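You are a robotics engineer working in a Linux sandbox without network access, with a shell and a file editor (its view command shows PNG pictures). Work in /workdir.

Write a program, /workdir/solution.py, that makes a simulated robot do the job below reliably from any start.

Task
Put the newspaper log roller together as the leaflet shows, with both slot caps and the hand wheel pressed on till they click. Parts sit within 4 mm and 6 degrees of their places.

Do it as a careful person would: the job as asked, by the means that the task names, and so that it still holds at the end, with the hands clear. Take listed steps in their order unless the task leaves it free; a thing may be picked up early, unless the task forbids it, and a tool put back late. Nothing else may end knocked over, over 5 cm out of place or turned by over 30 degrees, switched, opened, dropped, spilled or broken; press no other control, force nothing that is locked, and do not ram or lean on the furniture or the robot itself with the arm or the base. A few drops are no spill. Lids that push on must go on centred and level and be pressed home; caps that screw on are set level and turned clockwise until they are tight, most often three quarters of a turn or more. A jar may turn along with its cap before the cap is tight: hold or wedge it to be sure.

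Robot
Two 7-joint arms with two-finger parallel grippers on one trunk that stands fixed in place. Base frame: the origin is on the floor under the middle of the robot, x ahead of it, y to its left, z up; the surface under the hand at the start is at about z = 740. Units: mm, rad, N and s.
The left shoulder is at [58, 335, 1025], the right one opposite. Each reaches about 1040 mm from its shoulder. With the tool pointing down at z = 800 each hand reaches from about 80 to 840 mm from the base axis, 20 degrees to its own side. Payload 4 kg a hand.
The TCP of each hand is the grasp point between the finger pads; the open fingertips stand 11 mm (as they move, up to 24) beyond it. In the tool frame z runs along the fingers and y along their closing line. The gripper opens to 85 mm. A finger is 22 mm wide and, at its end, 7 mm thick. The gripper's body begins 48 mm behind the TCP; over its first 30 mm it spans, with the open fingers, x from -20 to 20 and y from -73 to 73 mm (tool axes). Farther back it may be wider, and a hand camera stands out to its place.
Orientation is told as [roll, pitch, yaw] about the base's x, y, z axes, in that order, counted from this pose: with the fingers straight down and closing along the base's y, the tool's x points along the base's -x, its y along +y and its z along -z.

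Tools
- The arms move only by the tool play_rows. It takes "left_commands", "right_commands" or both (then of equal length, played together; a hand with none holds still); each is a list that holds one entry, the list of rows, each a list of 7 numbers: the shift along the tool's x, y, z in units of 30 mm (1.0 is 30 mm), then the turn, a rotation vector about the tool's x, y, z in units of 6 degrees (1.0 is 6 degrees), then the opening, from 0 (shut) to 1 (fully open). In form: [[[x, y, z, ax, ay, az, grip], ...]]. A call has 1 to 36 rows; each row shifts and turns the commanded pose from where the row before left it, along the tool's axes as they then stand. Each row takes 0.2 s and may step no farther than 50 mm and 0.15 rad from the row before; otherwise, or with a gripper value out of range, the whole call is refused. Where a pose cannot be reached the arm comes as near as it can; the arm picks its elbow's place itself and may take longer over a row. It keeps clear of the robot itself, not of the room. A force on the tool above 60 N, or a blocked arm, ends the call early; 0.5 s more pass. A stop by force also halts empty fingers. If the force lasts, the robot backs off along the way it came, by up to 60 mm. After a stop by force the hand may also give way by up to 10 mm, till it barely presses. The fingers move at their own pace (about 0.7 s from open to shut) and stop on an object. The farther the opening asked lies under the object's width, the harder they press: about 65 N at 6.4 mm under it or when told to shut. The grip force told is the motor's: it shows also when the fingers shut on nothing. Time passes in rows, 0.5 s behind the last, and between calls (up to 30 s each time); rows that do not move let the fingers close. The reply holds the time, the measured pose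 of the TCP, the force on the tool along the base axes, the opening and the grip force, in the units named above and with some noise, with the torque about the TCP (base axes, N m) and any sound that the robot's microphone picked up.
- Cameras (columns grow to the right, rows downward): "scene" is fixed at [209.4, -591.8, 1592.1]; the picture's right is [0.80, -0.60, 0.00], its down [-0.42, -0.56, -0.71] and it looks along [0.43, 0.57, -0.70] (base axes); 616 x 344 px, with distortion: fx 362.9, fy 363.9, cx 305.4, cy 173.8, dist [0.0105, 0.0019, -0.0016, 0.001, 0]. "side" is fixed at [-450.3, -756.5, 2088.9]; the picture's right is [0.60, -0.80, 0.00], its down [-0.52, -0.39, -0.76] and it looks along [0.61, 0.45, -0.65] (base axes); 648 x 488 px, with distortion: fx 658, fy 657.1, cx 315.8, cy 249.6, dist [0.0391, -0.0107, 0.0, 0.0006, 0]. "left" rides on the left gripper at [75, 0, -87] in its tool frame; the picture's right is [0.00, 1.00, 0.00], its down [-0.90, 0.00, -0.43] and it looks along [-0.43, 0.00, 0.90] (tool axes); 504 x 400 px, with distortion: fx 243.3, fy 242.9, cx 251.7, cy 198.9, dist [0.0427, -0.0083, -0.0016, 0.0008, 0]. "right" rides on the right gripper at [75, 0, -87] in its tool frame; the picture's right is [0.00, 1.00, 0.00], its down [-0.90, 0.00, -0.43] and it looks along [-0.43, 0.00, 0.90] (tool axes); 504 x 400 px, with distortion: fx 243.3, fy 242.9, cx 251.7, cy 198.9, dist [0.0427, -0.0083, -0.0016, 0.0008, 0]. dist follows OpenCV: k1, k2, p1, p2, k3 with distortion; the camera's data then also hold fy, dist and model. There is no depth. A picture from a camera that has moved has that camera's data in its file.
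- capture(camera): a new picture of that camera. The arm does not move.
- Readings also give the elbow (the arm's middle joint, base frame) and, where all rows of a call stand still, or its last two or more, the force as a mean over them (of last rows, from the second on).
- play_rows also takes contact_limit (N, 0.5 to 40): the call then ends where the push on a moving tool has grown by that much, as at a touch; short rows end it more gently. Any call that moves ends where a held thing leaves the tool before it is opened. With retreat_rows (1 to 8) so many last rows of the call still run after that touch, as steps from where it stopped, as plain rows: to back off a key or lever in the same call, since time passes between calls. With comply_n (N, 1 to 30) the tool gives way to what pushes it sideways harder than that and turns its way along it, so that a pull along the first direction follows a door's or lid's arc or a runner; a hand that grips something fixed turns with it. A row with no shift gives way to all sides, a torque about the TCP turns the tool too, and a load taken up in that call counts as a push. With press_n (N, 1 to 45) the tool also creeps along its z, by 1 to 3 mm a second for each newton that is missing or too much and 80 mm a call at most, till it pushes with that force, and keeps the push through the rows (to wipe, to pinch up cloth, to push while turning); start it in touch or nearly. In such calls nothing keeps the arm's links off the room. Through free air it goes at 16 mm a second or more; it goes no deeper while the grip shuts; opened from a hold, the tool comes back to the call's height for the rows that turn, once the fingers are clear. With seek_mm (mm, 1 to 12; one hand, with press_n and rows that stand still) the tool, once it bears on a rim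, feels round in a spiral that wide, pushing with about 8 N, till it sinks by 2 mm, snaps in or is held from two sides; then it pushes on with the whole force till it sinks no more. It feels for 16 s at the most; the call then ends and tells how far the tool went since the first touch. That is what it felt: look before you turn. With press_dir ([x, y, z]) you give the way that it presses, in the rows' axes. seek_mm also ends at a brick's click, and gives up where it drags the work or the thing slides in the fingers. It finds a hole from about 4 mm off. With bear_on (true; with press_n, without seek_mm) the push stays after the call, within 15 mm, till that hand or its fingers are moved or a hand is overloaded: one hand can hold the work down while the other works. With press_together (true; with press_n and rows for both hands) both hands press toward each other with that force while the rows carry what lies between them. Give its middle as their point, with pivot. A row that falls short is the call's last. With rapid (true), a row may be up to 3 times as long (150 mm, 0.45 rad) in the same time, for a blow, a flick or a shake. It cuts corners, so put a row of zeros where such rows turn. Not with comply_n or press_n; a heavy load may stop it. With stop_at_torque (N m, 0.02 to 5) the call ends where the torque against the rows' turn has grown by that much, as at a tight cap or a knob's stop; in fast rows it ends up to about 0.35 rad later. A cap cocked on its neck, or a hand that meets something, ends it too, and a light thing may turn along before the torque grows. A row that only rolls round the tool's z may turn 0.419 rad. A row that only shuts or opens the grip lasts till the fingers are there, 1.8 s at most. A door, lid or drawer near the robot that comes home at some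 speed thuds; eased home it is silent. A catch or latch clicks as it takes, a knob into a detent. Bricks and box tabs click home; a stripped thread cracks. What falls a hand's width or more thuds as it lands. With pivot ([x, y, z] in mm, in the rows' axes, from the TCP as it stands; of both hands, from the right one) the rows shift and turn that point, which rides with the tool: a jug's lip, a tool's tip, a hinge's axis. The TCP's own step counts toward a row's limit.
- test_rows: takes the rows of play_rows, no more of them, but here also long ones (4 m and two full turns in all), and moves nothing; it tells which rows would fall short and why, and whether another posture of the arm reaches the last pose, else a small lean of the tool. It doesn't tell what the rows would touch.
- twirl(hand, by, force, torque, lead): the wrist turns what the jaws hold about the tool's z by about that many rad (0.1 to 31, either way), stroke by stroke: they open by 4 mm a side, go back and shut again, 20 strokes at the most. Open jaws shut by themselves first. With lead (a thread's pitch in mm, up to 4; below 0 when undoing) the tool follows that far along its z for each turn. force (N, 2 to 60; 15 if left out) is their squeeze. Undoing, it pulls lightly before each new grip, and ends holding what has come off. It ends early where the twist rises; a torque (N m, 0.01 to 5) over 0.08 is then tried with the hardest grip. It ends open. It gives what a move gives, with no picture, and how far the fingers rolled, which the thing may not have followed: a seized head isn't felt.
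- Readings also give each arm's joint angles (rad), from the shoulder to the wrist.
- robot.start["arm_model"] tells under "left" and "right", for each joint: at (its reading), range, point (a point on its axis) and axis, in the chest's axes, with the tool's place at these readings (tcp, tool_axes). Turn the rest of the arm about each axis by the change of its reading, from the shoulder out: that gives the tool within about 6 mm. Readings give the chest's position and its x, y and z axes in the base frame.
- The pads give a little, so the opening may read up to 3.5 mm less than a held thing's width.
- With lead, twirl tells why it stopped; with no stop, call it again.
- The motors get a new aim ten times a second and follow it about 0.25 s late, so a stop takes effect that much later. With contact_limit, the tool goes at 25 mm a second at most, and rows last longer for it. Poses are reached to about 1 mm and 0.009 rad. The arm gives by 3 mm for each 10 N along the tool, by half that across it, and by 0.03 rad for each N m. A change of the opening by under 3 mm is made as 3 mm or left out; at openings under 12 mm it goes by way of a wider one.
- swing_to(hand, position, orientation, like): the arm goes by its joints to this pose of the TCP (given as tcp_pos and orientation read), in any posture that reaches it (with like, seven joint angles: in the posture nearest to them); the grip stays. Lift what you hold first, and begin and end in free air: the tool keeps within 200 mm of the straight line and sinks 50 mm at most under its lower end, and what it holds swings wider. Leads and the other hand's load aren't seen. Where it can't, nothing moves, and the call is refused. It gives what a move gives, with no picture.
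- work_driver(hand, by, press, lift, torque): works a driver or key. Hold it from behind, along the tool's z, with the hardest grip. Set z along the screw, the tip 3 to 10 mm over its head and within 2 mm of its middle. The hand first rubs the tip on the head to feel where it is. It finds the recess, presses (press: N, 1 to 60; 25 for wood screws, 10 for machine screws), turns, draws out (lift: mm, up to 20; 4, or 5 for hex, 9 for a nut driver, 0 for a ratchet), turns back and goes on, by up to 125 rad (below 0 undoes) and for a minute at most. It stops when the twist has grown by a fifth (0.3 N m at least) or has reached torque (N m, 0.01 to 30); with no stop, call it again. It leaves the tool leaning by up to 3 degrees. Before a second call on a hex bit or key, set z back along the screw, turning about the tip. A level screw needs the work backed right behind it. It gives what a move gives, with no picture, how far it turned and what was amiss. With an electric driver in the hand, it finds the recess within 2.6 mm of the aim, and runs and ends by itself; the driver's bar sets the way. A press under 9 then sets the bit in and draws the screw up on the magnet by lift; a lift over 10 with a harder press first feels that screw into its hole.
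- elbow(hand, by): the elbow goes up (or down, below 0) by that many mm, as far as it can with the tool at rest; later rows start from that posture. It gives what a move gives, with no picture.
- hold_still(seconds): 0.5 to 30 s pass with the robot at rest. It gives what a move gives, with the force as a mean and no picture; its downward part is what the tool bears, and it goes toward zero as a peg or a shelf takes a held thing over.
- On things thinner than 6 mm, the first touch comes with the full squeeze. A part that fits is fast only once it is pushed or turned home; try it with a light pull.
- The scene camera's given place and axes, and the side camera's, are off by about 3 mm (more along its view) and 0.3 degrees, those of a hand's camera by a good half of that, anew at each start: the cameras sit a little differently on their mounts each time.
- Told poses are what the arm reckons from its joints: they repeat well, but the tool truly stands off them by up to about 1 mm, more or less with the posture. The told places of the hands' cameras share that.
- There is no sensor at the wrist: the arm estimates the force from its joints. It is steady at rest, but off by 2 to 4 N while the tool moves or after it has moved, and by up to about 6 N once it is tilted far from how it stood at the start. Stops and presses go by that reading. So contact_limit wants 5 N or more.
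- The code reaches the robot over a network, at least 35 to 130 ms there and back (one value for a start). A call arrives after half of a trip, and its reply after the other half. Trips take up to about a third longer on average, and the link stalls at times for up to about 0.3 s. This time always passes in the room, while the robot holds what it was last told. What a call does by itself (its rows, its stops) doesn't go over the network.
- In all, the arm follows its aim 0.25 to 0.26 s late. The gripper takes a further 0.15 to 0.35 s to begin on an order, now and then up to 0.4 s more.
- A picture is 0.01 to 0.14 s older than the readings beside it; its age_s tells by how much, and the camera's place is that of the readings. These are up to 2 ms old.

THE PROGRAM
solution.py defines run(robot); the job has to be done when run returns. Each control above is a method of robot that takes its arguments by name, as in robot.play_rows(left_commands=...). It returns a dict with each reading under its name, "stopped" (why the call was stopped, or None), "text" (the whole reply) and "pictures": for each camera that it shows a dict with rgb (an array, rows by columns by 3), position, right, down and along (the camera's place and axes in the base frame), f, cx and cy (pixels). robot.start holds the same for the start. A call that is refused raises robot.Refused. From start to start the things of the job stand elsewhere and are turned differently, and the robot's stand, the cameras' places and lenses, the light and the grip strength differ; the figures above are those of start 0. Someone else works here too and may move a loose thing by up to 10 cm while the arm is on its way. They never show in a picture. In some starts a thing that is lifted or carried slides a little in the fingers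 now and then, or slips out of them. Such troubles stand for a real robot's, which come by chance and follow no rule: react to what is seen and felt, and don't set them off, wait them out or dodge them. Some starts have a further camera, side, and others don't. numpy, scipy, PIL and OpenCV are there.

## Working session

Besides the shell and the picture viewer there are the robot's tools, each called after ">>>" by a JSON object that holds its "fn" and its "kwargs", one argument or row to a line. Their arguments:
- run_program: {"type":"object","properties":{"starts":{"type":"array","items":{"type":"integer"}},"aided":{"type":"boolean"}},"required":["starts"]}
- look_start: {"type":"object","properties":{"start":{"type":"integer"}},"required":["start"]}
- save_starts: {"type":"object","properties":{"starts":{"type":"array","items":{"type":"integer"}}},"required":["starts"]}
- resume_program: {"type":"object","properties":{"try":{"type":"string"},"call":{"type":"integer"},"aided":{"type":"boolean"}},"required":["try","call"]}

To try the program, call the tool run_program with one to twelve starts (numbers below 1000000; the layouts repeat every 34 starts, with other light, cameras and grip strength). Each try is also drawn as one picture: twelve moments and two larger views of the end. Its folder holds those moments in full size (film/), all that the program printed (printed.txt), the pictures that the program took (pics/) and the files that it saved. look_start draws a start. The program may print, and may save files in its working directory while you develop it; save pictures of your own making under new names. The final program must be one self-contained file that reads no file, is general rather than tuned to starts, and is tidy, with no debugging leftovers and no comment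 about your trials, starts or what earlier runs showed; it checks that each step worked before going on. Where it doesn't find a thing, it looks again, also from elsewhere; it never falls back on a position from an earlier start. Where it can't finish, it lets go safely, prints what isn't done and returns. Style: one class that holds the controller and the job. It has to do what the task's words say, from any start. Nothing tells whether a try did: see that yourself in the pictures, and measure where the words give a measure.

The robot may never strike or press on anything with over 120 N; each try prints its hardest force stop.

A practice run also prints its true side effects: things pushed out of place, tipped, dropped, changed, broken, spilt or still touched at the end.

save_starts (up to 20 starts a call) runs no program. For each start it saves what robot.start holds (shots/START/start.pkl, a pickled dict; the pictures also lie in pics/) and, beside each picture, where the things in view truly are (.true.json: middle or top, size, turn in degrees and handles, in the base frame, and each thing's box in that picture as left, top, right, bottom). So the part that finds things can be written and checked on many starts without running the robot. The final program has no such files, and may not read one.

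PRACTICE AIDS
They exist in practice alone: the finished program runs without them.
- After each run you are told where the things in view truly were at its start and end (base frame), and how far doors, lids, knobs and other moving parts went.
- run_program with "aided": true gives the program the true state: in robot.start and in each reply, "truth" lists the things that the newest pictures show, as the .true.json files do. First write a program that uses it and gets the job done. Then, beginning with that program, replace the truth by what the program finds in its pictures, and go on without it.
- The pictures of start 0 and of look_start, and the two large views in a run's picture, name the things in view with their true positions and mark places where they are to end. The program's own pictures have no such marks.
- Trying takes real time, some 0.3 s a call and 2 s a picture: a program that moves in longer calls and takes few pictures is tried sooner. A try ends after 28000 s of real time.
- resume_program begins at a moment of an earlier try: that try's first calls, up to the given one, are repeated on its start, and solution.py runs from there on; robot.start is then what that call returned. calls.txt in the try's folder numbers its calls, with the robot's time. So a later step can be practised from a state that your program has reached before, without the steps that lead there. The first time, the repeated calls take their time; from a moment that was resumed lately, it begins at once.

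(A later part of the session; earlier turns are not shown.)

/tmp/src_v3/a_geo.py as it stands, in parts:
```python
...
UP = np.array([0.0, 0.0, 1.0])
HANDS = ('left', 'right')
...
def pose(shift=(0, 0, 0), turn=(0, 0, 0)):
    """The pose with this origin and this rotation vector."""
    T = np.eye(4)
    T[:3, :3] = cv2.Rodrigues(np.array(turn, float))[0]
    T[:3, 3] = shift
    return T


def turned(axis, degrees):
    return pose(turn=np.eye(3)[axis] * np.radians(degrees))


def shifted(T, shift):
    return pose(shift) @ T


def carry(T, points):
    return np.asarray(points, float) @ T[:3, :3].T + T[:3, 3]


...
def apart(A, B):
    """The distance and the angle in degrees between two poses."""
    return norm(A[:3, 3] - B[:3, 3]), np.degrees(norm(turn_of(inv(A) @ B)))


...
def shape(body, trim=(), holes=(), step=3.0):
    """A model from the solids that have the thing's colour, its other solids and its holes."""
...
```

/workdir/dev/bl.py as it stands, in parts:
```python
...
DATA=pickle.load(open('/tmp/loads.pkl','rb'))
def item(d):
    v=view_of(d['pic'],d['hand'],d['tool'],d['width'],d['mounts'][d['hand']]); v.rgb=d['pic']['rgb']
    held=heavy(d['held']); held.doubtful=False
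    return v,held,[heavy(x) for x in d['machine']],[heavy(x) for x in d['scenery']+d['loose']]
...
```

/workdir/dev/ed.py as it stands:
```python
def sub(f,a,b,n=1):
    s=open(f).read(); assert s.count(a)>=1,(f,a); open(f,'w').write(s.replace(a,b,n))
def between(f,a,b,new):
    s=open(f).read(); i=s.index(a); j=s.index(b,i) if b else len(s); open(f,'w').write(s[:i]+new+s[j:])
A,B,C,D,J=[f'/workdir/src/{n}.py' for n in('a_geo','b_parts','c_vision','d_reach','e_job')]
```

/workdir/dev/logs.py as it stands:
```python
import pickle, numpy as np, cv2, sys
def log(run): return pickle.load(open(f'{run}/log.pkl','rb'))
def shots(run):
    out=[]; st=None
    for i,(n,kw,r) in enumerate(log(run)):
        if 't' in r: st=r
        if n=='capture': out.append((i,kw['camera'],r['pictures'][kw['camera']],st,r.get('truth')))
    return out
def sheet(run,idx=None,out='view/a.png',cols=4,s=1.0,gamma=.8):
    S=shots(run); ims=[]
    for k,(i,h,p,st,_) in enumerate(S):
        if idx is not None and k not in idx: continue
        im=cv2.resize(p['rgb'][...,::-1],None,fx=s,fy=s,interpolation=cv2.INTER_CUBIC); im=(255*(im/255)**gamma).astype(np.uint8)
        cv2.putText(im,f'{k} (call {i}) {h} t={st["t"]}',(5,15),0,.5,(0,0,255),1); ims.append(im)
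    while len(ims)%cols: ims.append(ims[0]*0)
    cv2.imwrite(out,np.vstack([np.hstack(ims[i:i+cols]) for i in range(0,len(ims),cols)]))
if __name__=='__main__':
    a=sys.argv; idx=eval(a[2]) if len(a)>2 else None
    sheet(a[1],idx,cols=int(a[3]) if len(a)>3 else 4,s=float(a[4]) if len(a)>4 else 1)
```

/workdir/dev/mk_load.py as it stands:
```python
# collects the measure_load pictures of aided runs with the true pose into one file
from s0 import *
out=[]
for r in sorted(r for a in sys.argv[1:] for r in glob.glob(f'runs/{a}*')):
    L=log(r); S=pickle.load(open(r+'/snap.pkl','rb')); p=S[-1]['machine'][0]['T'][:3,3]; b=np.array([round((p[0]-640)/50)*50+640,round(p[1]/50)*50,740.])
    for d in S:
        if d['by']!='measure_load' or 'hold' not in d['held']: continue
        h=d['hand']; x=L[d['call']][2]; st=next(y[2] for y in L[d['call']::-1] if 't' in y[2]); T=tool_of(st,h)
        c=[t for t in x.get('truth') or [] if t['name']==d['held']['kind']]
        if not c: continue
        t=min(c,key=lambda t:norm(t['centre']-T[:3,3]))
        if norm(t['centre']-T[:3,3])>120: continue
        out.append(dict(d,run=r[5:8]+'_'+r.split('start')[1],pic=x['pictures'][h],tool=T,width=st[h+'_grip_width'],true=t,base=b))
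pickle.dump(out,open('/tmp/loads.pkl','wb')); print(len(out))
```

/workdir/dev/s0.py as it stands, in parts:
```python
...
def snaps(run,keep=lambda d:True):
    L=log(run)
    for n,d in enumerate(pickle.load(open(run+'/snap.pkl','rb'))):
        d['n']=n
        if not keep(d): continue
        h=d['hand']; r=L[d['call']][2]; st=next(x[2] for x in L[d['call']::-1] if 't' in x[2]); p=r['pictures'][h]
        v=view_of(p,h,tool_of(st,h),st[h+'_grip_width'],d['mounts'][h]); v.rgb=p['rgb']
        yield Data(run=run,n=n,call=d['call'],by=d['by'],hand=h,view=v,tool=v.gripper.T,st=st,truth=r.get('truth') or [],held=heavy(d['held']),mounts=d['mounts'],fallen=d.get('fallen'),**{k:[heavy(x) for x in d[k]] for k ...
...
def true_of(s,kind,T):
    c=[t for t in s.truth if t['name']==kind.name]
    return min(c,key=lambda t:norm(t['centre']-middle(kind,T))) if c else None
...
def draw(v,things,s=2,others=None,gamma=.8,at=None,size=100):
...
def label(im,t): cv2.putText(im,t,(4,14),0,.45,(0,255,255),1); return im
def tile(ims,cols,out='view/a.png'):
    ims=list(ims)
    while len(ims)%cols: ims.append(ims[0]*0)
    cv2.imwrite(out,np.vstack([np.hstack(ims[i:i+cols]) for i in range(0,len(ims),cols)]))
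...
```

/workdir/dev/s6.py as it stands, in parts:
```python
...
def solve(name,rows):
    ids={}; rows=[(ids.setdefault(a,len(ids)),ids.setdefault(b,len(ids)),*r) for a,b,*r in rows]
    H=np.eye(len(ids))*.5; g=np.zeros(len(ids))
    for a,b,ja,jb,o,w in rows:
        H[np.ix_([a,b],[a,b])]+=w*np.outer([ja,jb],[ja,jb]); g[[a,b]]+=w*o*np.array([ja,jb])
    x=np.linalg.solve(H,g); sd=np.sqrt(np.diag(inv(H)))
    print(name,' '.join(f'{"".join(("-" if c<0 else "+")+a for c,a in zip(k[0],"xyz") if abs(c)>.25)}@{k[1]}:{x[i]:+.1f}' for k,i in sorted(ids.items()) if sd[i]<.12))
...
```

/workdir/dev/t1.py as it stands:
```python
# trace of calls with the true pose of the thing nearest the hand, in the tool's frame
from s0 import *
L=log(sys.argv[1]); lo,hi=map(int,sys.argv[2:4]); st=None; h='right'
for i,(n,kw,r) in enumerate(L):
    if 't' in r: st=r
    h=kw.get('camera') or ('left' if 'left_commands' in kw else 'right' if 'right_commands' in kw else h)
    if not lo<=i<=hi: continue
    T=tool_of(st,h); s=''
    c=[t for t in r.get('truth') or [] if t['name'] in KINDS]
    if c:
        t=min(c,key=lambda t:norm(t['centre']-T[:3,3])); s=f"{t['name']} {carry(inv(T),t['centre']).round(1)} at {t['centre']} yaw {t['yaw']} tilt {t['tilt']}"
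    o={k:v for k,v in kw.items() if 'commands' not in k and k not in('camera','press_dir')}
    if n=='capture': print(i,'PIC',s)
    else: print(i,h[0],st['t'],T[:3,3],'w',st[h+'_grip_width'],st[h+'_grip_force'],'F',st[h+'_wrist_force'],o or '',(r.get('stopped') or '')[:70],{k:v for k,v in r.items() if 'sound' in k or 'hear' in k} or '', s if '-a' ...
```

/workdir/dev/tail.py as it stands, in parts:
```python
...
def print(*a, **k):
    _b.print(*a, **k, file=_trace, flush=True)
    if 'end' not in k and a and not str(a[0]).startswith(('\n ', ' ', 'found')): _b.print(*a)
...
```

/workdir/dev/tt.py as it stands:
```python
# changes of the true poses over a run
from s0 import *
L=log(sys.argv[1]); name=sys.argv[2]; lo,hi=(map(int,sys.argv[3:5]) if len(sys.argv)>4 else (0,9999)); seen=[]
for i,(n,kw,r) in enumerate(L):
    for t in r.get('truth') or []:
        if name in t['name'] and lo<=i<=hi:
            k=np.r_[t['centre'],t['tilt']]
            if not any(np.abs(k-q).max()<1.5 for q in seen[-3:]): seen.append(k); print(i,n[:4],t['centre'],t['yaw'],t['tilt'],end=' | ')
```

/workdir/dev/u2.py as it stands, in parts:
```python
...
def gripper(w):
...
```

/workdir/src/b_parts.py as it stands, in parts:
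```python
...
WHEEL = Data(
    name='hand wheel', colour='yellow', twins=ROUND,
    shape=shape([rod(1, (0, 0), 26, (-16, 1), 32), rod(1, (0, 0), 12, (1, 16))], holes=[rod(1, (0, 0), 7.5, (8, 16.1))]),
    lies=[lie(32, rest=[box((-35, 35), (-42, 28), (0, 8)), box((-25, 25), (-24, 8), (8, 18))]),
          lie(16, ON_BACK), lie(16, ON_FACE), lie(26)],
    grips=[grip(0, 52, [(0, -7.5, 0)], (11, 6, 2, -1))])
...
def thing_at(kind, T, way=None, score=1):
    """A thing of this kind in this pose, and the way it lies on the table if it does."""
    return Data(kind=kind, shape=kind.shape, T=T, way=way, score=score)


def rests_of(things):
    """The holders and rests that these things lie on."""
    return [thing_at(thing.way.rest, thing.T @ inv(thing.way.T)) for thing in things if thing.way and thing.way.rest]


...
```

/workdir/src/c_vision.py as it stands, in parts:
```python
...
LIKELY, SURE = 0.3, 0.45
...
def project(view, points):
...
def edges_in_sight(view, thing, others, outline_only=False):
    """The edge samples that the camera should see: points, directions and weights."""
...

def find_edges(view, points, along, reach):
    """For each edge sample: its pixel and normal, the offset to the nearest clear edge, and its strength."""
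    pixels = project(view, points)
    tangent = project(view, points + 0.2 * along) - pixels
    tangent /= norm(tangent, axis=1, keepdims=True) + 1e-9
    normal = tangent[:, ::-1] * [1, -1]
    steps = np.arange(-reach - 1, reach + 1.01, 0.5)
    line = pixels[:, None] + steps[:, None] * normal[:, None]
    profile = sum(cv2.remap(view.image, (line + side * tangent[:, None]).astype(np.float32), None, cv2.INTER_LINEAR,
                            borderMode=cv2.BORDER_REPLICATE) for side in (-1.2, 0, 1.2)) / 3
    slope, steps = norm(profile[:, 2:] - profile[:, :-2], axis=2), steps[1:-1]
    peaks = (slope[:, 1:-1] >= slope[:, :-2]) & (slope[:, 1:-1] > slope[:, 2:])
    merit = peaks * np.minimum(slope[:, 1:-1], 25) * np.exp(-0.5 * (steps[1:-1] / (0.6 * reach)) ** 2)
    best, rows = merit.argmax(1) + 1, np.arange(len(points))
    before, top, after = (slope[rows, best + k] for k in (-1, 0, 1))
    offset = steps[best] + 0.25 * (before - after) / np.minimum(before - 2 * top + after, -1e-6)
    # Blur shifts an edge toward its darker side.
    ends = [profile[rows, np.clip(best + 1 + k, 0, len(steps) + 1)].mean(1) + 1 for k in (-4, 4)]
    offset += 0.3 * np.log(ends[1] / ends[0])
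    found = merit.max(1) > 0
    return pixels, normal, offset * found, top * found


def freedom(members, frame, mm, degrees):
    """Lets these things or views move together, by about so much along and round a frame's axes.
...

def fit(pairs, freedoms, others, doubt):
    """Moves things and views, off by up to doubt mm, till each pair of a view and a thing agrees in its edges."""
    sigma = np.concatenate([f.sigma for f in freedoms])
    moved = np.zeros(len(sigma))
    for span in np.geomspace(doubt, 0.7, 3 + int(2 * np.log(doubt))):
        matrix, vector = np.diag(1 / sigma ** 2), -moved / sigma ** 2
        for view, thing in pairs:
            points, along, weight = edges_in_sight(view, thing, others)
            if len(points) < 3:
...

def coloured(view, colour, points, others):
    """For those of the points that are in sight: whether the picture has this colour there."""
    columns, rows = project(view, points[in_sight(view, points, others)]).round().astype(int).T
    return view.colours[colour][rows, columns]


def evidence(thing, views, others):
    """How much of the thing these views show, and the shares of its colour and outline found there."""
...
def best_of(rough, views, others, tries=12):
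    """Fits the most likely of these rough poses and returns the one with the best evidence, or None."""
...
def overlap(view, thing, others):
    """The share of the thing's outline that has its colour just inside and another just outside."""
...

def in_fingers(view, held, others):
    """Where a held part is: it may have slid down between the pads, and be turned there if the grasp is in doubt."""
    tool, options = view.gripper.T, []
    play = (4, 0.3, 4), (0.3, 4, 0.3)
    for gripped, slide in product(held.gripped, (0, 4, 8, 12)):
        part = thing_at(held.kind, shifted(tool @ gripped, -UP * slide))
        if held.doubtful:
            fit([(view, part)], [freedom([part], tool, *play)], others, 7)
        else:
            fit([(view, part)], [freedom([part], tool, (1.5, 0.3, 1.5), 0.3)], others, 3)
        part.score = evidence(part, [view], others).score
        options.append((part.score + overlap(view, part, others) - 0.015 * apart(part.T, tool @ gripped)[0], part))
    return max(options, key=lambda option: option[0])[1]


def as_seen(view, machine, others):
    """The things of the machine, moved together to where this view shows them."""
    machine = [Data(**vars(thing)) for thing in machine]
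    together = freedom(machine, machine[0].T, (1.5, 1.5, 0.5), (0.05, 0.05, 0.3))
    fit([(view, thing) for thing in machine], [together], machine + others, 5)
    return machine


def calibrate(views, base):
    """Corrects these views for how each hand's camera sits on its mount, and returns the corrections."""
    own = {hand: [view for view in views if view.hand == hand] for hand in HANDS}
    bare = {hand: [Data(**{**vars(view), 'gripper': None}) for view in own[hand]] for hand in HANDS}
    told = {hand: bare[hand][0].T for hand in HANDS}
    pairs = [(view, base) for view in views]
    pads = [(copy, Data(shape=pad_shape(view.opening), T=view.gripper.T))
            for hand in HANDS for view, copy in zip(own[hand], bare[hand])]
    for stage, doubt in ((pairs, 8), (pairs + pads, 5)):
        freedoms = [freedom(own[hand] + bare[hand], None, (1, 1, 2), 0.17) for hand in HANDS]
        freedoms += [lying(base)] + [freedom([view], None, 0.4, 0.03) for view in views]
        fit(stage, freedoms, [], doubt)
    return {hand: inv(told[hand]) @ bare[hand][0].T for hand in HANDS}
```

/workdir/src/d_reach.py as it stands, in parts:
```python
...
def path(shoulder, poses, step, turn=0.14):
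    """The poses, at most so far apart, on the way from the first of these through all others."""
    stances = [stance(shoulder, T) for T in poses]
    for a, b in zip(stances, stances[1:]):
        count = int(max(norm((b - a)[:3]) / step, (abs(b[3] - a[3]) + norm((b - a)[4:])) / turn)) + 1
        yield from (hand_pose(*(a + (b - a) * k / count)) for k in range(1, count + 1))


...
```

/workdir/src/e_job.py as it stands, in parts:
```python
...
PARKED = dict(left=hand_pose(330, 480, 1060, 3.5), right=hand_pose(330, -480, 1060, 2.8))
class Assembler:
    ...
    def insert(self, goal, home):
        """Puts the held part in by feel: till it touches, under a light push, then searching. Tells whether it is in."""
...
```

```bash
cd /workdir; python3 dev/t1.py runs/020_start19 330 346 | cut -c1-130 | grep -v PIC; python3 - <<'E'
import sys; sys.path.insert(0,'dev')
from s0 import *
L=log('runs/020_start19')
for i in (334,336,338,341): 
    print(i,L[i][2].get('left_joint angles'),L[i][2].get('left_elbow'),L[i][2].get('left_orientation'),L[i][2].get('right_tcp_pos'),len(L[i][1].get('left_commands',[[]])[0])); 
print(L[338][2]['text'][:700])
ims=[]
for r,lo,hi in (('runs/020_start21',240,250),('runs/020_start18',245,258)):
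  for s in snaps(r,lambda d:d['by']=='pick' and lo<d['call']<hi):
    w=[p for p in s.loose if p.kind is WHEEL][0]; o=s.machine+s.scenery+rests_of([w]); q=best_of([thing_at(WHEEL,w.T,w.way)],[s.view],s.machine+s.scenery); e=evidence(q,[s.view],o)
    print(s.call,q.T[:3,3],true_of(s,WHEEL,w.T)['centre'],round(q.score,2),e)
    im=draw(s.view,[q],2,at=q.T[:3,3],size=110); m=s.view.colours['yellow']; v2=Data(**vars(s.view)); v2.rgb=np.dstack([m*255]*3).astype(np.uint8)
    ims+=[im,draw(v2,[q],2,at=q.T[:3,3],size=110)]
tile(ims,4)
E
```

```text
330 l 656.5 [ 655.8  470.5 1063.7] w 85.0 0.0 F [1.9, 0.9, 0.6]    
332 l 660.0 [ 644.8  209.6 1058.5] w 85.0 0.0 F [1.2, 0.8, 1.1]    
334 l 662.9 [ 444.2  150.  1068.7] w 85.0 0.0 F [2.1, 1.2, 0.1]    
336 l 666.6 [561.2 191.8 958.8] w 85.0 0.1 F [-0.1, 0.8, 2.4]    
338 l 675.1 [536.   44.7 959.3] w 85.0 0.0 F [0.7, 0.3, 1.1]    
339 l 676.0 [536.   44.8 959.3] w 85.0 0.1 F [0.8, 0.4, 1.2]    
340 l 677.2 [535.5  46.  977. ] w 85.0 0.1 F [1.4, 1.1, 0.0]    
341 l 678.0 [536.9  47.3 988.2] w 85.0 0.0 F [1.3, 1.3, -0.2]    
342 l 679.0 [536.8  47.4 988. ] w 85.0 0.1 F [1.1, 1.3, -0.3]    
343 l 679.9 [538.3  47.8 997.3] w 85.0 0.0 F [0.8, 0.5, -0.2]    
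344 l 680.9 [538.3  47.8 997.3] w 85.0 0.1 F [0.8, 0.5, -0.2]    
345 l 681.7 [ 539.2   49.5 1007.9] w 85.0 0.1 F [1.3, 0.0, 1.9]    
346 l 682.7 [ 539.2   49.2 1007.8] w 85.0 0.1 F [1.4, 0.0, 1.4]    
334 [2.684, -0.25, 1.986, 1.681, 0.387, 1.211, -0.78] [154.0, 360.1, 1433.9] [-0.004, 0.215, -3.141] [330.7, -480.9, 1059.4] 11
336 [2.588, -0.859, 1.808, 1.529, 0.75, 1.234, 0.417] [334.0, 483.9, 1304.9] [0.005, 0.204, 1.918] [330.7, -480.8, 1059.4] 15
338 [3.061, -1.082, 1.599, 1.276, 1.093, 1.651, 1.405] [428.1, 347.9, 1228.1] [-0.031, 0.007, 0.52] [330.6, -481.0, 1059.5] 17
341 [3.06, -1.016, 1.63, 1.23, 1.023, 1.656, 1.443] [414.0, 347.1, 1252.1] [-0.042, 0.008, 0.53] [330.7, -480.8, 1059.5] 2
t: 675.1
left_tcp_pos: [536.0, 44.7, 959.3]
left_orientation: [-0.031, 0.007, 0.52]
left_wrist_force: [0.7, 0.3, 1.1]
left_torque: [-0.05, 0.1, 0.07]
left_grip_width: 85.0
left_grip_force: 0.0
left_joint angles: [3.061, -1.082, 1.599, 1.276, 1.093, 1.651, 1.405]
left_elbow: [428.1, 347.9, 1228.1]
left hand out of reach, approached as far as the arm can: row 14 (row 14: joint 1 at its end (1 is at the shoulder); short by 12.0 mm and 0.105 rad)
right_tcp_pos: [330.6, -481.0, 1059.5]
right_orientation: [-0.003, 0.002, 2.805]
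right_wrist_force: [-2.0, -1.0, 2.1]
right_torque: [-0.01, -0.38, 0.08]
right_grip_width: 85.0
right_grip_force: 0.1
right_joint angles: [-0.819, 0.019, -0.307, 1.798, 0.00
248 [ 613.3 -386.2  772. ] [613.0, -387.0, 772.0] 0.41 namespace(seen=0.8733333333333333, colour=np.float64(0.9923664122137404), edges=np.float64(0.5017254364111476), score=np.float64(0.4978954712477038))
254 [ 550.1 -468.1  772. ] [550.0, -469.0, 772.0] 0.67 namespace(seen=0.8733333333333333, colour=np.float64(0.9236641221374046), edges=np.float64(0.8975949164731792), score=np.float64(0.829076220559196))
256 [ 548.6 -466.4  772. ] [550.0, -469.0, 772.0] 0.38 namespace(seen=0.8733333333333333, colour=np.float64(0.9312977099236641), edges=np.float64(0.5066948507736456), score=np.float64(0.4718837541556089))
```

View /workdir/view/a.png

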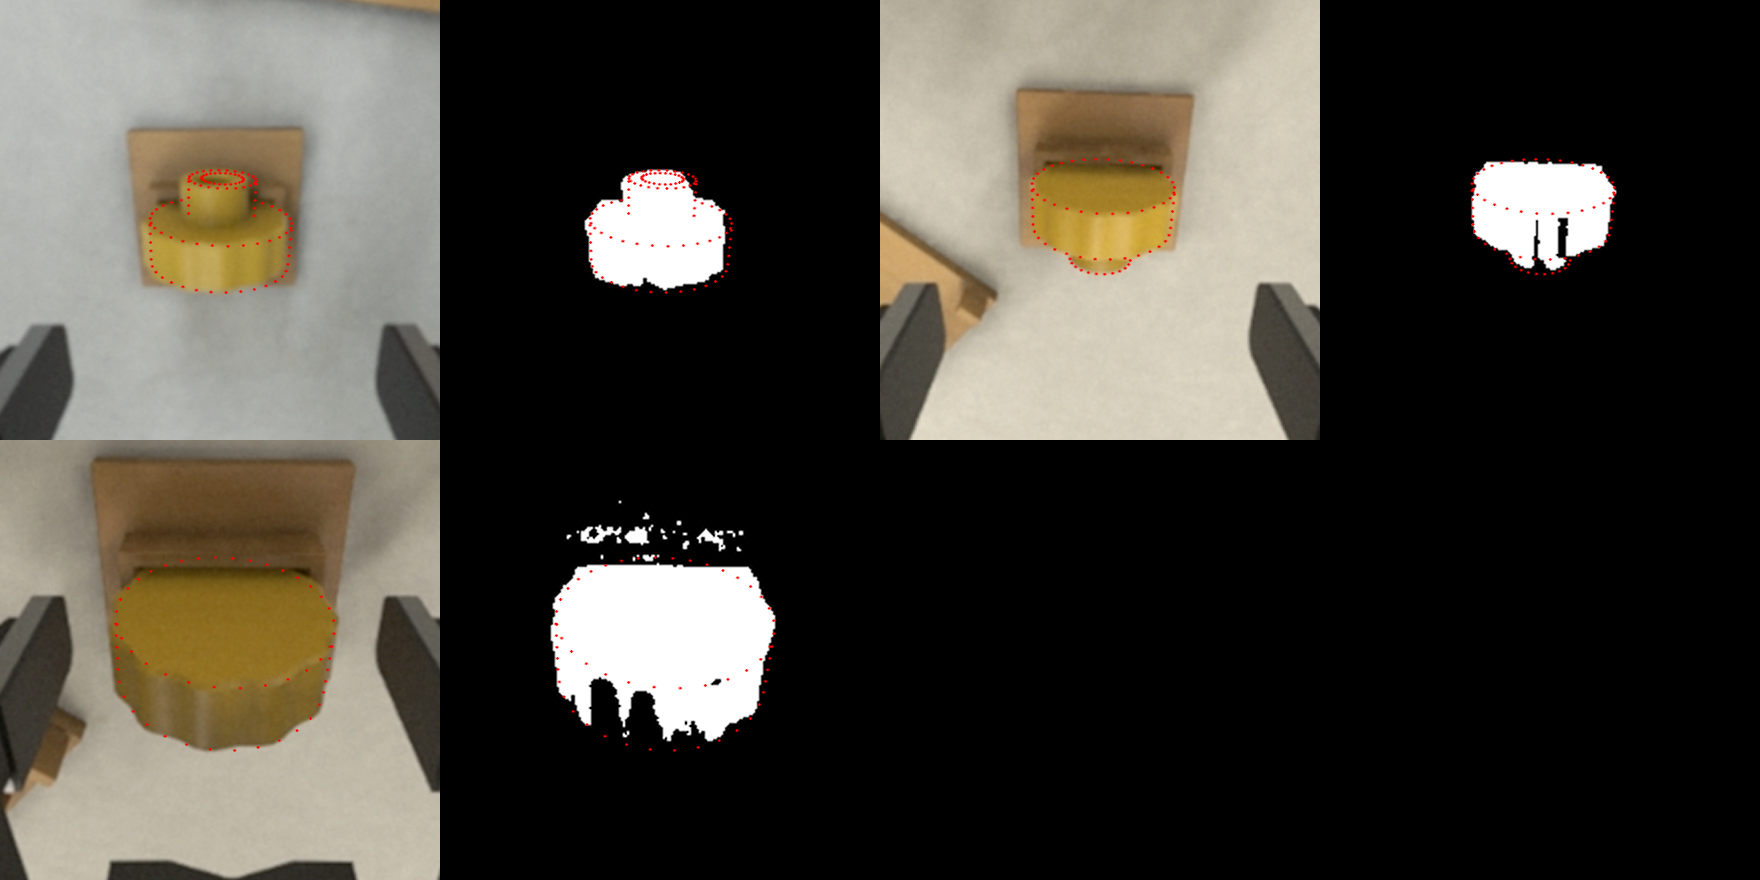

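```bash
cd /workdir; cat > dev/jq.py <<'E'
# joint ranges per run
from s0 import *
for r in sorted(r for a in sys.argv[1:] for r in glob.glob(f'runs/{a}*')):
    L=log(r); s=r[5:]
    for h in HANDS:
        I=[i for i,x in enumerate(L) if 't' in x[2]]; Q=np.array([L[i][2][h+'_joint angles'] for i in I]); k=Q[:,1].argmin()
        s+=f" {h[0]} q1 {Q[:,0].min():.1f}..{Q[:,0].max():.1f} q2min {Q[k,1]:.2f}@{I[k]} {np.array(L[I[k]][2][h+'_tcp_pos']).astype(int)} q3 {Q[:,2].min():.1f}..{Q[:,2].max():.1f} q5 {Q[:,4].min():.1f}..{Q[:,4].max():.1f}|"
    print(s, 'short:',sum('out of reach' in x[2].get('text','') for x in L))
E
python3 dev/jq.py 020 019; python3 - <<'E'
import sys; sys.path.insert(0,'dev')
from s0 import *
L=log('runs/020_start19'); print([j['range'] for j in L[0][2]['arm_model']['left']['joints']] if 'joints' in L[0][2]['arm_model']['left'] else L[0][2]['arm_model']['left'])
last=None
for i,(n,kw,x) in enumerate(L):
    if 'left_commands' in kw and (last is None or abs(x['left_joint angles'][0]-last)>0.7): last=x['left_joint angles'][0]; print(i,x['left_tcp_pos'],x['left_joint angles'],x['left_elbow'])
E
```

```text
019_start10 l q1 -0.4..1.2 q2min -0.12@911 [ 326  478 1057] q3 -0.7..1.3 q5 -1.0..0.2| r q1 -1.8..0.8 q2min 0.01@180 [ 329 -479 1059] q3 -1.6..0.1 q5 -0.1..1.1| short: 0
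019_start11 l q1 -0.7..1.1 q2min -0.14@372 [ 329  479 1061] q3 -1.0..1.4 q5 -0.8..0.5| r q1 -1.8..0.7 q2min 0.00@14 [ 328 -478 1059] q3 -1.7..0.2 q5 -0.0..1.1| short: 0
019_start12 l q1 -0.3..1.6 q2min -0.03@277 [ 329  480 1059] q3 -0.5..2.0 q5 -1.2..0.2| r q1 -1.8..0.5 q2min 0.01@17 [ 328 -479 1059] q3 -1.7..-0.1 q5 0.0..1.2| short: 0
019_start6 l q1 -0.3..1.6 q2min -0.06@528 [ 329  480 1059] q3 -0.4..2.0 q5 -1.2..0.1| r q1 -1.8..0.8 q2min -0.01@14 [ 328 -478 1060] q3 -1.7..0.4 q5 -0.1..1.2| short: 0
020_start13 l q1 -0.4..0.8 q2min -0.00@87 [ 329  481 1059] q3 -0.7..0.4 q5 -0.2..0.3| r q1 -0.8..0.6 q2min 0.01@17 [ 328 -478 1062] q3 -1.3..0.1 q5 -0.1..0.8| short: 0
020_start14 l q1 -0.9..1.1 q2min -0.01@295 [ 328  478 1060] q3 -1.3..0.9 q5 -0.5..0.7| r q1 -1.0..0.7 q2min 0.00@17 [ 330 -479 1063] q3 -0.9..0.3 q5 -0.7..0.8| short: 0
020_start15 l q1 -1.5..0.5 q2min 0.01@214 [ 328  478 1059] q3 -1.1..-0.2 q5 0.0..1.0| r q1 0.0..1.0 q2min -0.02@143 [ 328 -479 1059] q3 -0.2..0.8 q5 -0.6..0.1| short: 6
020_start16 l q1 -0.6..0.8 q2min -0.02@206 [ 329  478 1060] q3 -0.9..0.8 q5 -0.3..0.4| r q1 -0.7..0.8 q2min -0.01@14 [ 329 -479 1060] q3 -0.6..0.4 q5 -0.3..0.5| short: 0
020_start17 l q1 -0.3..0.8 q2min 0.00@10 [ 330  480 1060] q3 -0.6..0.4 q5 -0.4..0.2| r q1 -0.8..0.8 q2min 0.01@14 [ 329 -478 1063] q3 -1.2..-0.0 q5 0.0..0.7| short: 0
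020_start18 l q1 -0.5..0.9 q2min -0.00@243 [ 329  479 1060] q3 -0.7..0.4 q5 -0.2..0.6| r q1 -1.5..0.7 q2min 0.01@172 [ 331 -480 1061] q3 -1.4..0.0 q5 -0.0..0.9| short: 0
020_start19 l q1 -0.9..3.1 q2min -1.08@338 [536  44 959] q3 -0.7..2.2 q5 -0.9..1.1| r q1 -1.1..0.7 q2min 0.00@14 [ 329 -479 1060] q3 -1.0..0.4 q5 -0.2..0.9| short: 12
020_start20 l q1 -0.7..0.7 q2min -0.00@90 [ 328  478 1059] q3 -1.0..0.4 q5 -0.4..0.3| r q1 -0.7..0.9 q2min 0.00@14 [ 328 -479 1061] q3 -0.7..0.3 q5 -0.2..0.6| short: 0
020_start21 l q1 -0.9..0.8 q2min 0.00@493 [ 330  480 1055] q3 -1.0..0.4 q5 -0.2..0.7| r q1 -0.4..1.0 q2min -0.01@466 [ 328 -480 1058] q3 -0.6..0.6 q5 -0.3..0.5| short: 0
020_start22 l q1 -0.5..1.5 q2min -0.06@308 [ 329  480 1060] q3 -0.8..2.1 q5 -1.1..0.4| r q1 -1.8..0.5 q2min 0.01@14 [ 329 -479 1060] q3 -1.7..-0.0 q5 0.0..1.1| short: 0
{'at': [-0.90984, 0.08116, -0.05829, 1.56765, 0.00733, 1.48685, -2.28725], 'range': [[-3.05433, 3.05433], [-2.19911, 2.19911], [-3.05433, 3.05433], [0.03491, 2.53073], [-3.05433, 3.05433], [-2.04204, 2.04204], [-3.05433, 3.05433]], 'point': [[60.0, 330.0, -128.4], [55.8, 333.3, 0.0], [61.2, 350.7, 209.7], [76.5, 359.9, 419.4], [218.2, 512.1, 403.2], [287.9, 591.4, 395.0], [288.4, 592.3, 227.5]], 'axis': [[0.0, 0.0, -1.0], [-0.7894, 0.6139, 0.0], [0.0498, 0.064, 0.9967], [-0.7525, 0.6586, -0.0047], [0.6569, 0.7499, -0.0779], [-0.7521, 0.6591, 0.0026], [0.0021, 0.0063, -1.0]], 'slides': [False, False, False, False, False, False, False], 'tcp': [288.7, 593.2, 85.5], 'tool_axes': [[-1.0, 0.003, -0.0021], [0.003, 1.0, 0.0063], [0.0021, 0.0063, -1.0]]}
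2 [288.5, 593.8, 1110.3] [-0.941, 0.087, -0.093, 1.562, 0.01, 1.492, -1.148] [76.9, 362.0, 1444.0]
19 [715.2, 171.3, 1039.4] [0.148, 0.586, -0.276, 1.215, 0.394, 0.918, -0.515] [288.9, 300.9, 1375.9]
263 [506.3, 140.9, 903.2] [0.888, 0.639, 0.787, 1.62, -0.494, 1.086, -1.808] [226.0, 137.0, 1360.0]
291 [726.2, 429.3, 1044.4] [0.124, 0.73, 0.709, 0.955, -0.585, 1.302, 0.459] [342.1, 302.0, 1336.1]
295 [514.3, 110.5, 1049.3] [1.114, 0.428, 0.92, 1.475, -0.304, 1.201, -0.194] [146.0, 173.1, 1404.9]
330 [655.8, 470.5, 1063.7] [2.318, -0.689, 2.073, 1.187, 0.637, 1.269, -0.129] [250.0, 513.1, 1352.9]
338 [536.0, 44.7, 959.3] [3.061, -1.082, 1.599, 1.276, 1.093, 1.651, 1.405] [428.1, 347.9, 1228.1]
360 [329.6, 479.4, 1060.9] [1.08, -0.208, 1.395, 1.833, 0.208, 1.351, -0.096] [30.7, 405.8, 1438.0]
374 [655.7, 470.4, 1063.3] [2.313, -0.7, 2.051, 1.185, 0.658, 1.278, -0.14] [251.0, 516.1, 1350.0]
382 [562.5, 51.5, 958.8] [3.061, -1.065, 1.677, 1.199, 1.052, 1.618, 0.328] [424.8, 347.1, 1234.0]
```

```bash
cd /workdir
python3 - <<'E'
import sys; sys.path.insert(0,'dev')
from ed import *
between(C,"def find_edges(","    merit = peaks",'''def across_edges(view, points, along, reach):
    """For each edge sample: its pixel and normal, and along that the offsets, colours, contrasts and their peaks."""
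    pixels = project(view, points)
    tangent = project(view, points + 0.2 * along) - pixels
    tangent /= norm(tangent, axis=1, keepdims=True) + 1e-9
    normal = tangent[:, ::-1] * [1, -1]
    steps = np.arange(-reach - 1, reach + 1.01, 0.5)
    line = pixels[:, None] + steps[:, None] * normal[:, None]
    profile = sum(cv2.remap(view.image, (line + side * tangent[:, None]).astype(np.float32), None, cv2.INTER_LINEAR,
                            borderMode=cv2.BORDER_REPLICATE) for side in (-1.2, 0, 1.2)) / 3
    slope = norm(profile[:, 2:] - profile[:, :-2], axis=2)
    return pixels, normal, steps[1:-1], profile, slope, (slope[:, 1:-1] >= slope[:, :-2]) & (slope[:, 1:-1] > slope[:, 2:])


def find_edges(view, points, along, reach):
    """For each edge sample: its pixel and normal, the offset to the nearest clear edge, and its strength."""
    pixels, normal, steps, profile, slope, peaks = across_edges(view, points, along, reach)
''')
between(C,"def fit(","def coloured(",'''def leverage(view, thing, points, normal, free):
    """By how many pixels each edge sample moves along its normal with each of this freedom's six motions."""
    pixels, rows = project(view, points), np.zeros((len(points), 6))
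    slope = np.column_stack([((project(view, points + step) - pixels) * normal).sum(1) / 0.01 for step in 0.01 * np.eye(3)])
    for member, local in free.members:
        if member is thing or member is view:
            frame = member.T @ local
            effect = np.c_[slope @ frame[:3, :3], np.cross(points - frame[:3, 3], slope) @ frame[:3, :3]]
            rows += effect if member is thing else -effect
    return rows


def displace(free, change):
    for member, local in free.members:
        member.T = member.T @ local @ pose(change[:3], change[3:]) @ inv(local)


def fit(pairs, freedoms, others, doubt):
    """Moves things and views, off by up to doubt mm, till each pair of a view and a thing agrees in its edges."""
    sigma = np.concatenate([f.sigma for f in freedoms])
    moved = np.zeros(len(sigma))
    for span in np.geomspace(doubt, 0.7, 3 + int(2 * np.log(doubt))):
        matrix, vector = np.diag(1 / sigma ** 2), -moved / sigma ** 2
        for view, thing in pairs:
            points, along, weight = edges_in_sight(view, thing, others)
            if len(points) < 3:
                continue
            reach = max(1.5, span * view.focus[0] / norm(points.mean(0) - view.T[:3, 3]))
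            _, normal, offset, strength = find_edges(view, points, along, reach)
            weight = weight * np.clip((strength - 2.5) / 10, 0, 1) / (1 + (offset / (0.3 * reach)) ** 2) ** 2
            rows = np.hstack([leverage(view, thing, points, normal, free) for free in freedoms])
            matrix += rows.T @ (rows * weight[:, None])
            vector += rows.T @ (weight * offset)
        step = np.linalg.solve(matrix, vector)
        moved += step
        for free, change in zip(freedoms, step.reshape(-1, 6)):
            displace(free, change)


def locate(pairs, free, others):
    """Fits things whose edges may be mistaken for their neighbours: it starts from the best of thousands of moves."""
    moves = np.random.default_rng(0).normal(0, 1.2, (4000, 6)) * (np.arange(4000) > 0)[:, None]
    merit, reach = -0.5 * (moves ** 2).sum(1), 30
    for view, thing in pairs:
        points, along, weight = edges_in_sight(view, thing, others)
        if len(points) >= 3:
            _, normal, steps, _, slope, peaks = across_edges(view, points, along, reach)
            clear = peaks * np.clip((slope[:, 1:-1] - 2.5) / 10, 0, 1)
            clear = np.max([np.roll(clear, k, axis=1) * (1 - abs(k) / 4) for k in range(-3, 4)], axis=0)
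            offsets = (moves * free.sigma) @ leverage(view, thing, points, normal, free).T
            columns = np.clip(np.rint(2 * (offsets - steps[1])), 0, clear.shape[1] - 1).astype(int)
            merit += clear[np.arange(len(points)), columns] @ weight
    displace(free, moves[merit.argmax()] * free.sigma)
    fit(pairs, [free], others, 1.5)


''')
between(C,"def in_fingers(","def calibrate(",'''def in_fingers(view, held, others):
    """Where a held part is: it may have slid down between the pads, and be turned there if the grasp is in doubt."""
    tool, options = view.gripper.T, []
    for gripped, slide, turn in product(held.gripped, range(0, 25, 6), (0, -8, 8, -16, 16) if held.doubtful else [0]):
        part = thing_at(held.kind, shifted(tool @ turned(1, turn) @ gripped, -UP * slide))
        play = ((3, 0.3, 3), (0.3, 2.5, 0.3)) if held.doubtful else ((1.5, 0.3, 1.5), 0.3)
        locate([(view, part)], freedom([part], tool, *play), others)
        part.score = evidence(part, [view], others).score
        options.append((part.score + overlap(view, part, others) - 0.015 * apart(part.T, tool @ gripped)[0], part))
    return max(options, key=lambda option: option[0])[1]


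def as_seen(view, machine, others):
    """The things of the machine, moved together to where this view shows them."""
    machine = [Data(**vars(thing)) for thing in machine]
    together = freedom(machine, machine[0].T, (2, 2, 0.7), (0.05, 0.05, 0.25))
    locate([(view, thing) for thing in machine], together, machine + others)
    return machine


''')
E
time python3 dev/bl.py
```

```text
 trough n33 rel [-0.2 -0.2  1.6]+-[0.8 1.1 1.4] own [ 0.1 -0.3  1.1]+-[0.8 1.5 1.3] slide [-0.9  0.1  0.6]+-[1.1 0.6 1.8] >1.5:0.15 0.47s
      7 0=019_10:[1,-3,-1] 63=019_11:[3,1,7] 140=020_15:[0,2,6]t12/8 141=020_15:[0,1,4]t5/4 142=020_15:[0,1,6]t4/5 161=020_16:[0,-4,1] 268=020_21:[-1,-3,2]
e cheek n67 rel [ 0.2 -0.3  0.7]+-[1.8 0.7 2.5] own [-0.   0.1  0.4]+-[2.1 1.  2.7] slide [-0.5  0.2  0.4]+-[2.1 0.7 4.4] >1.5:0.24 0.24s
      15 112=020_14:[2,0,4] 184=020_17:[3,0,-4] 189=020_17:[4,-1,2] 211=020_18:[-5,3,1]t7/1 212=020_18:[-2,1,-15] 213=020_18:[-7,2,-2] 214=020_18:[-8,0,-3] 216=020_18:[3,1,2] 297=020_22:[1,-1,4] 299=020_22:[11,-1,0]t9/0 300=020_22:[9,-1,-4]t11/1 301=020_22:[14,-1,-4]t16/1 302=020_22:[14,-2,-3]t16/1 303=020_22:[13,-1,-3]t15/0
d wheel n21 rel [ 0.1 -0.4  0.5]+-[0.5 0.8 0.7] own [0.3 0.5 0.5]+-[0.4 0.8 0.4] slide [0.3 0.1 0.1]+-[0.6 0.3 0.3] >1.5:0.05 0.20s
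      0 
 roller n25 rel [ 0.1 -0.7  1. ]+-[0.4 0.7 0.6] own [-0.   0.3  0.9]+-[0.7 0.9 0.6] slide [-0.7  0.2  0.6]+-[0.6 0.3 0.3] >1.5:0.12 0.27s
      2 15=019_10:[0,0,5] 16=019_10:[-1,-1,4]
spindle n30 rel [-0.1 -3.4  0.6]+-[0.5 5.3 0.9] own [-0.5 -3.6  0.7]+-[0.8 5.  0.8] slide [-0.1 -0.2  0.7]+-[5.9 0.4 2.3] >1.5:0.37 0.30s
      8 7=019_10:[0,-15,1] 8=019_10:[0,-15,2] 9=019_10:[-1,-13,1] 10=019_10:[0,-14,1] 11=019_10:[0,-13,3] 12=019_10:[0,-13,1] 13=019_10:[0,-3,0] 14=019_10:[1,-3,1]
d board n15 rel [ 0.2  0.  -0.5]+-[0.4 0.5 0.6] own [ 0.3  0.1 -0.4]+-[0.6 1.1 0.8] slide [-0.6  0.3  0.4]+-[1.4 0.3 0.5] >1.5:0.00 0.40s
      1 284=020_21:[-1,3,2]t4/0
lot cap n45 rel [-0.7 -0.2 -1.1]+-[0.8 0.6 1.2] own [-0.5  0.  -1.1]+-[1.2 0.8 1.3] slide [-0.3 -0.1  0.3]+-[0.9 0.7 0.6] >1.5:0.22 0.18s
      5 29=019_10:[-1,0,-5] 59=019_10:[-2,0,-4] 177=020_16:[-2,-1,-4]t4/5 197=020_17:[-1,-1,-4] 198=020_17:[-2,-1,-6]
real	1m46.207s
user	3m23.307s
sys	0m4.323s
```

```bash
cd /workdir; cat > dev/w4.py <<'E'
from bl import *
ims=[]; Z=int(sys.argv[1]); R=int(sys.argv[2])
for i in map(int,sys.argv[4:]):
    d=DATA[i]; v,held,machine,o=item(d); p=in_fingers(v,held,o); m=as_seen(v,machine,o+[p])
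    print(i,d['run'],p.T[:3,3],d['true']['centre'],m[0].T[:3,3]-d['base'], (inv(d['tool'])@p.T@inv(held.gripped[0]))[:3,3],round(p.score,2))
    ims.append(label(draw(v,[p],Z,at=carry(d['tool'],(6,0,10)),size=R,gamma=.6),str(i)))
tile(ims,int(sys.argv[3]))
E
python3 dev/w4.py 3 75 4 184 189 216 297 29 59 197 198
```

```text
184 020_17 [ 634.2 -112.6  861.1] [637.0, -114.0, 866.0] [-4.4  1.3 -0.5] [-4.9 -0.8  9.8] 0.77
189 020_17 [641.7 113.7 845.6] [642.0, 113.0, 845.0] [-4.4  2.2 -1.4] [ 0.8 -0.9 -0.4] 0.83
216 020_18 [641.9  12.6 847.2] [641.0, 14.0, 846.0] [-1.5 -2.2 -0.9] [ 1.9  1.  -1.3] 0.68
297 020_22 [639.3 111.3 851. ] [638.0, 112.0, 848.0] [ 0.2  0.3 -1.1] [-1.1  0.2 -2.3] 0.81
29 019_10 [688.4 111.3 911.5] [689.0, 111.0, 917.0] [ 1.2  0.3 -0. ] [-2.2  0.3  7.4] 0.76
59 019_10 [687.7 112.  915.7] [689.0, 111.0, 920.0] [ 1.1  0.7 -0.7] [-3.3 -0.1  3.4] 0.73
197 020_17 [637.3 113.  911.6] [641.0, 112.0, 916.0] [-2.9  1.6 -0.4] [-2.4 -0.8  5.1] 0.89
198 020_17 [638.6 112.3 891.2] [642.0, 112.0, 896.0] [-2.   1.1  0.8] [-2.4 -1.   4.7] 0.88
```

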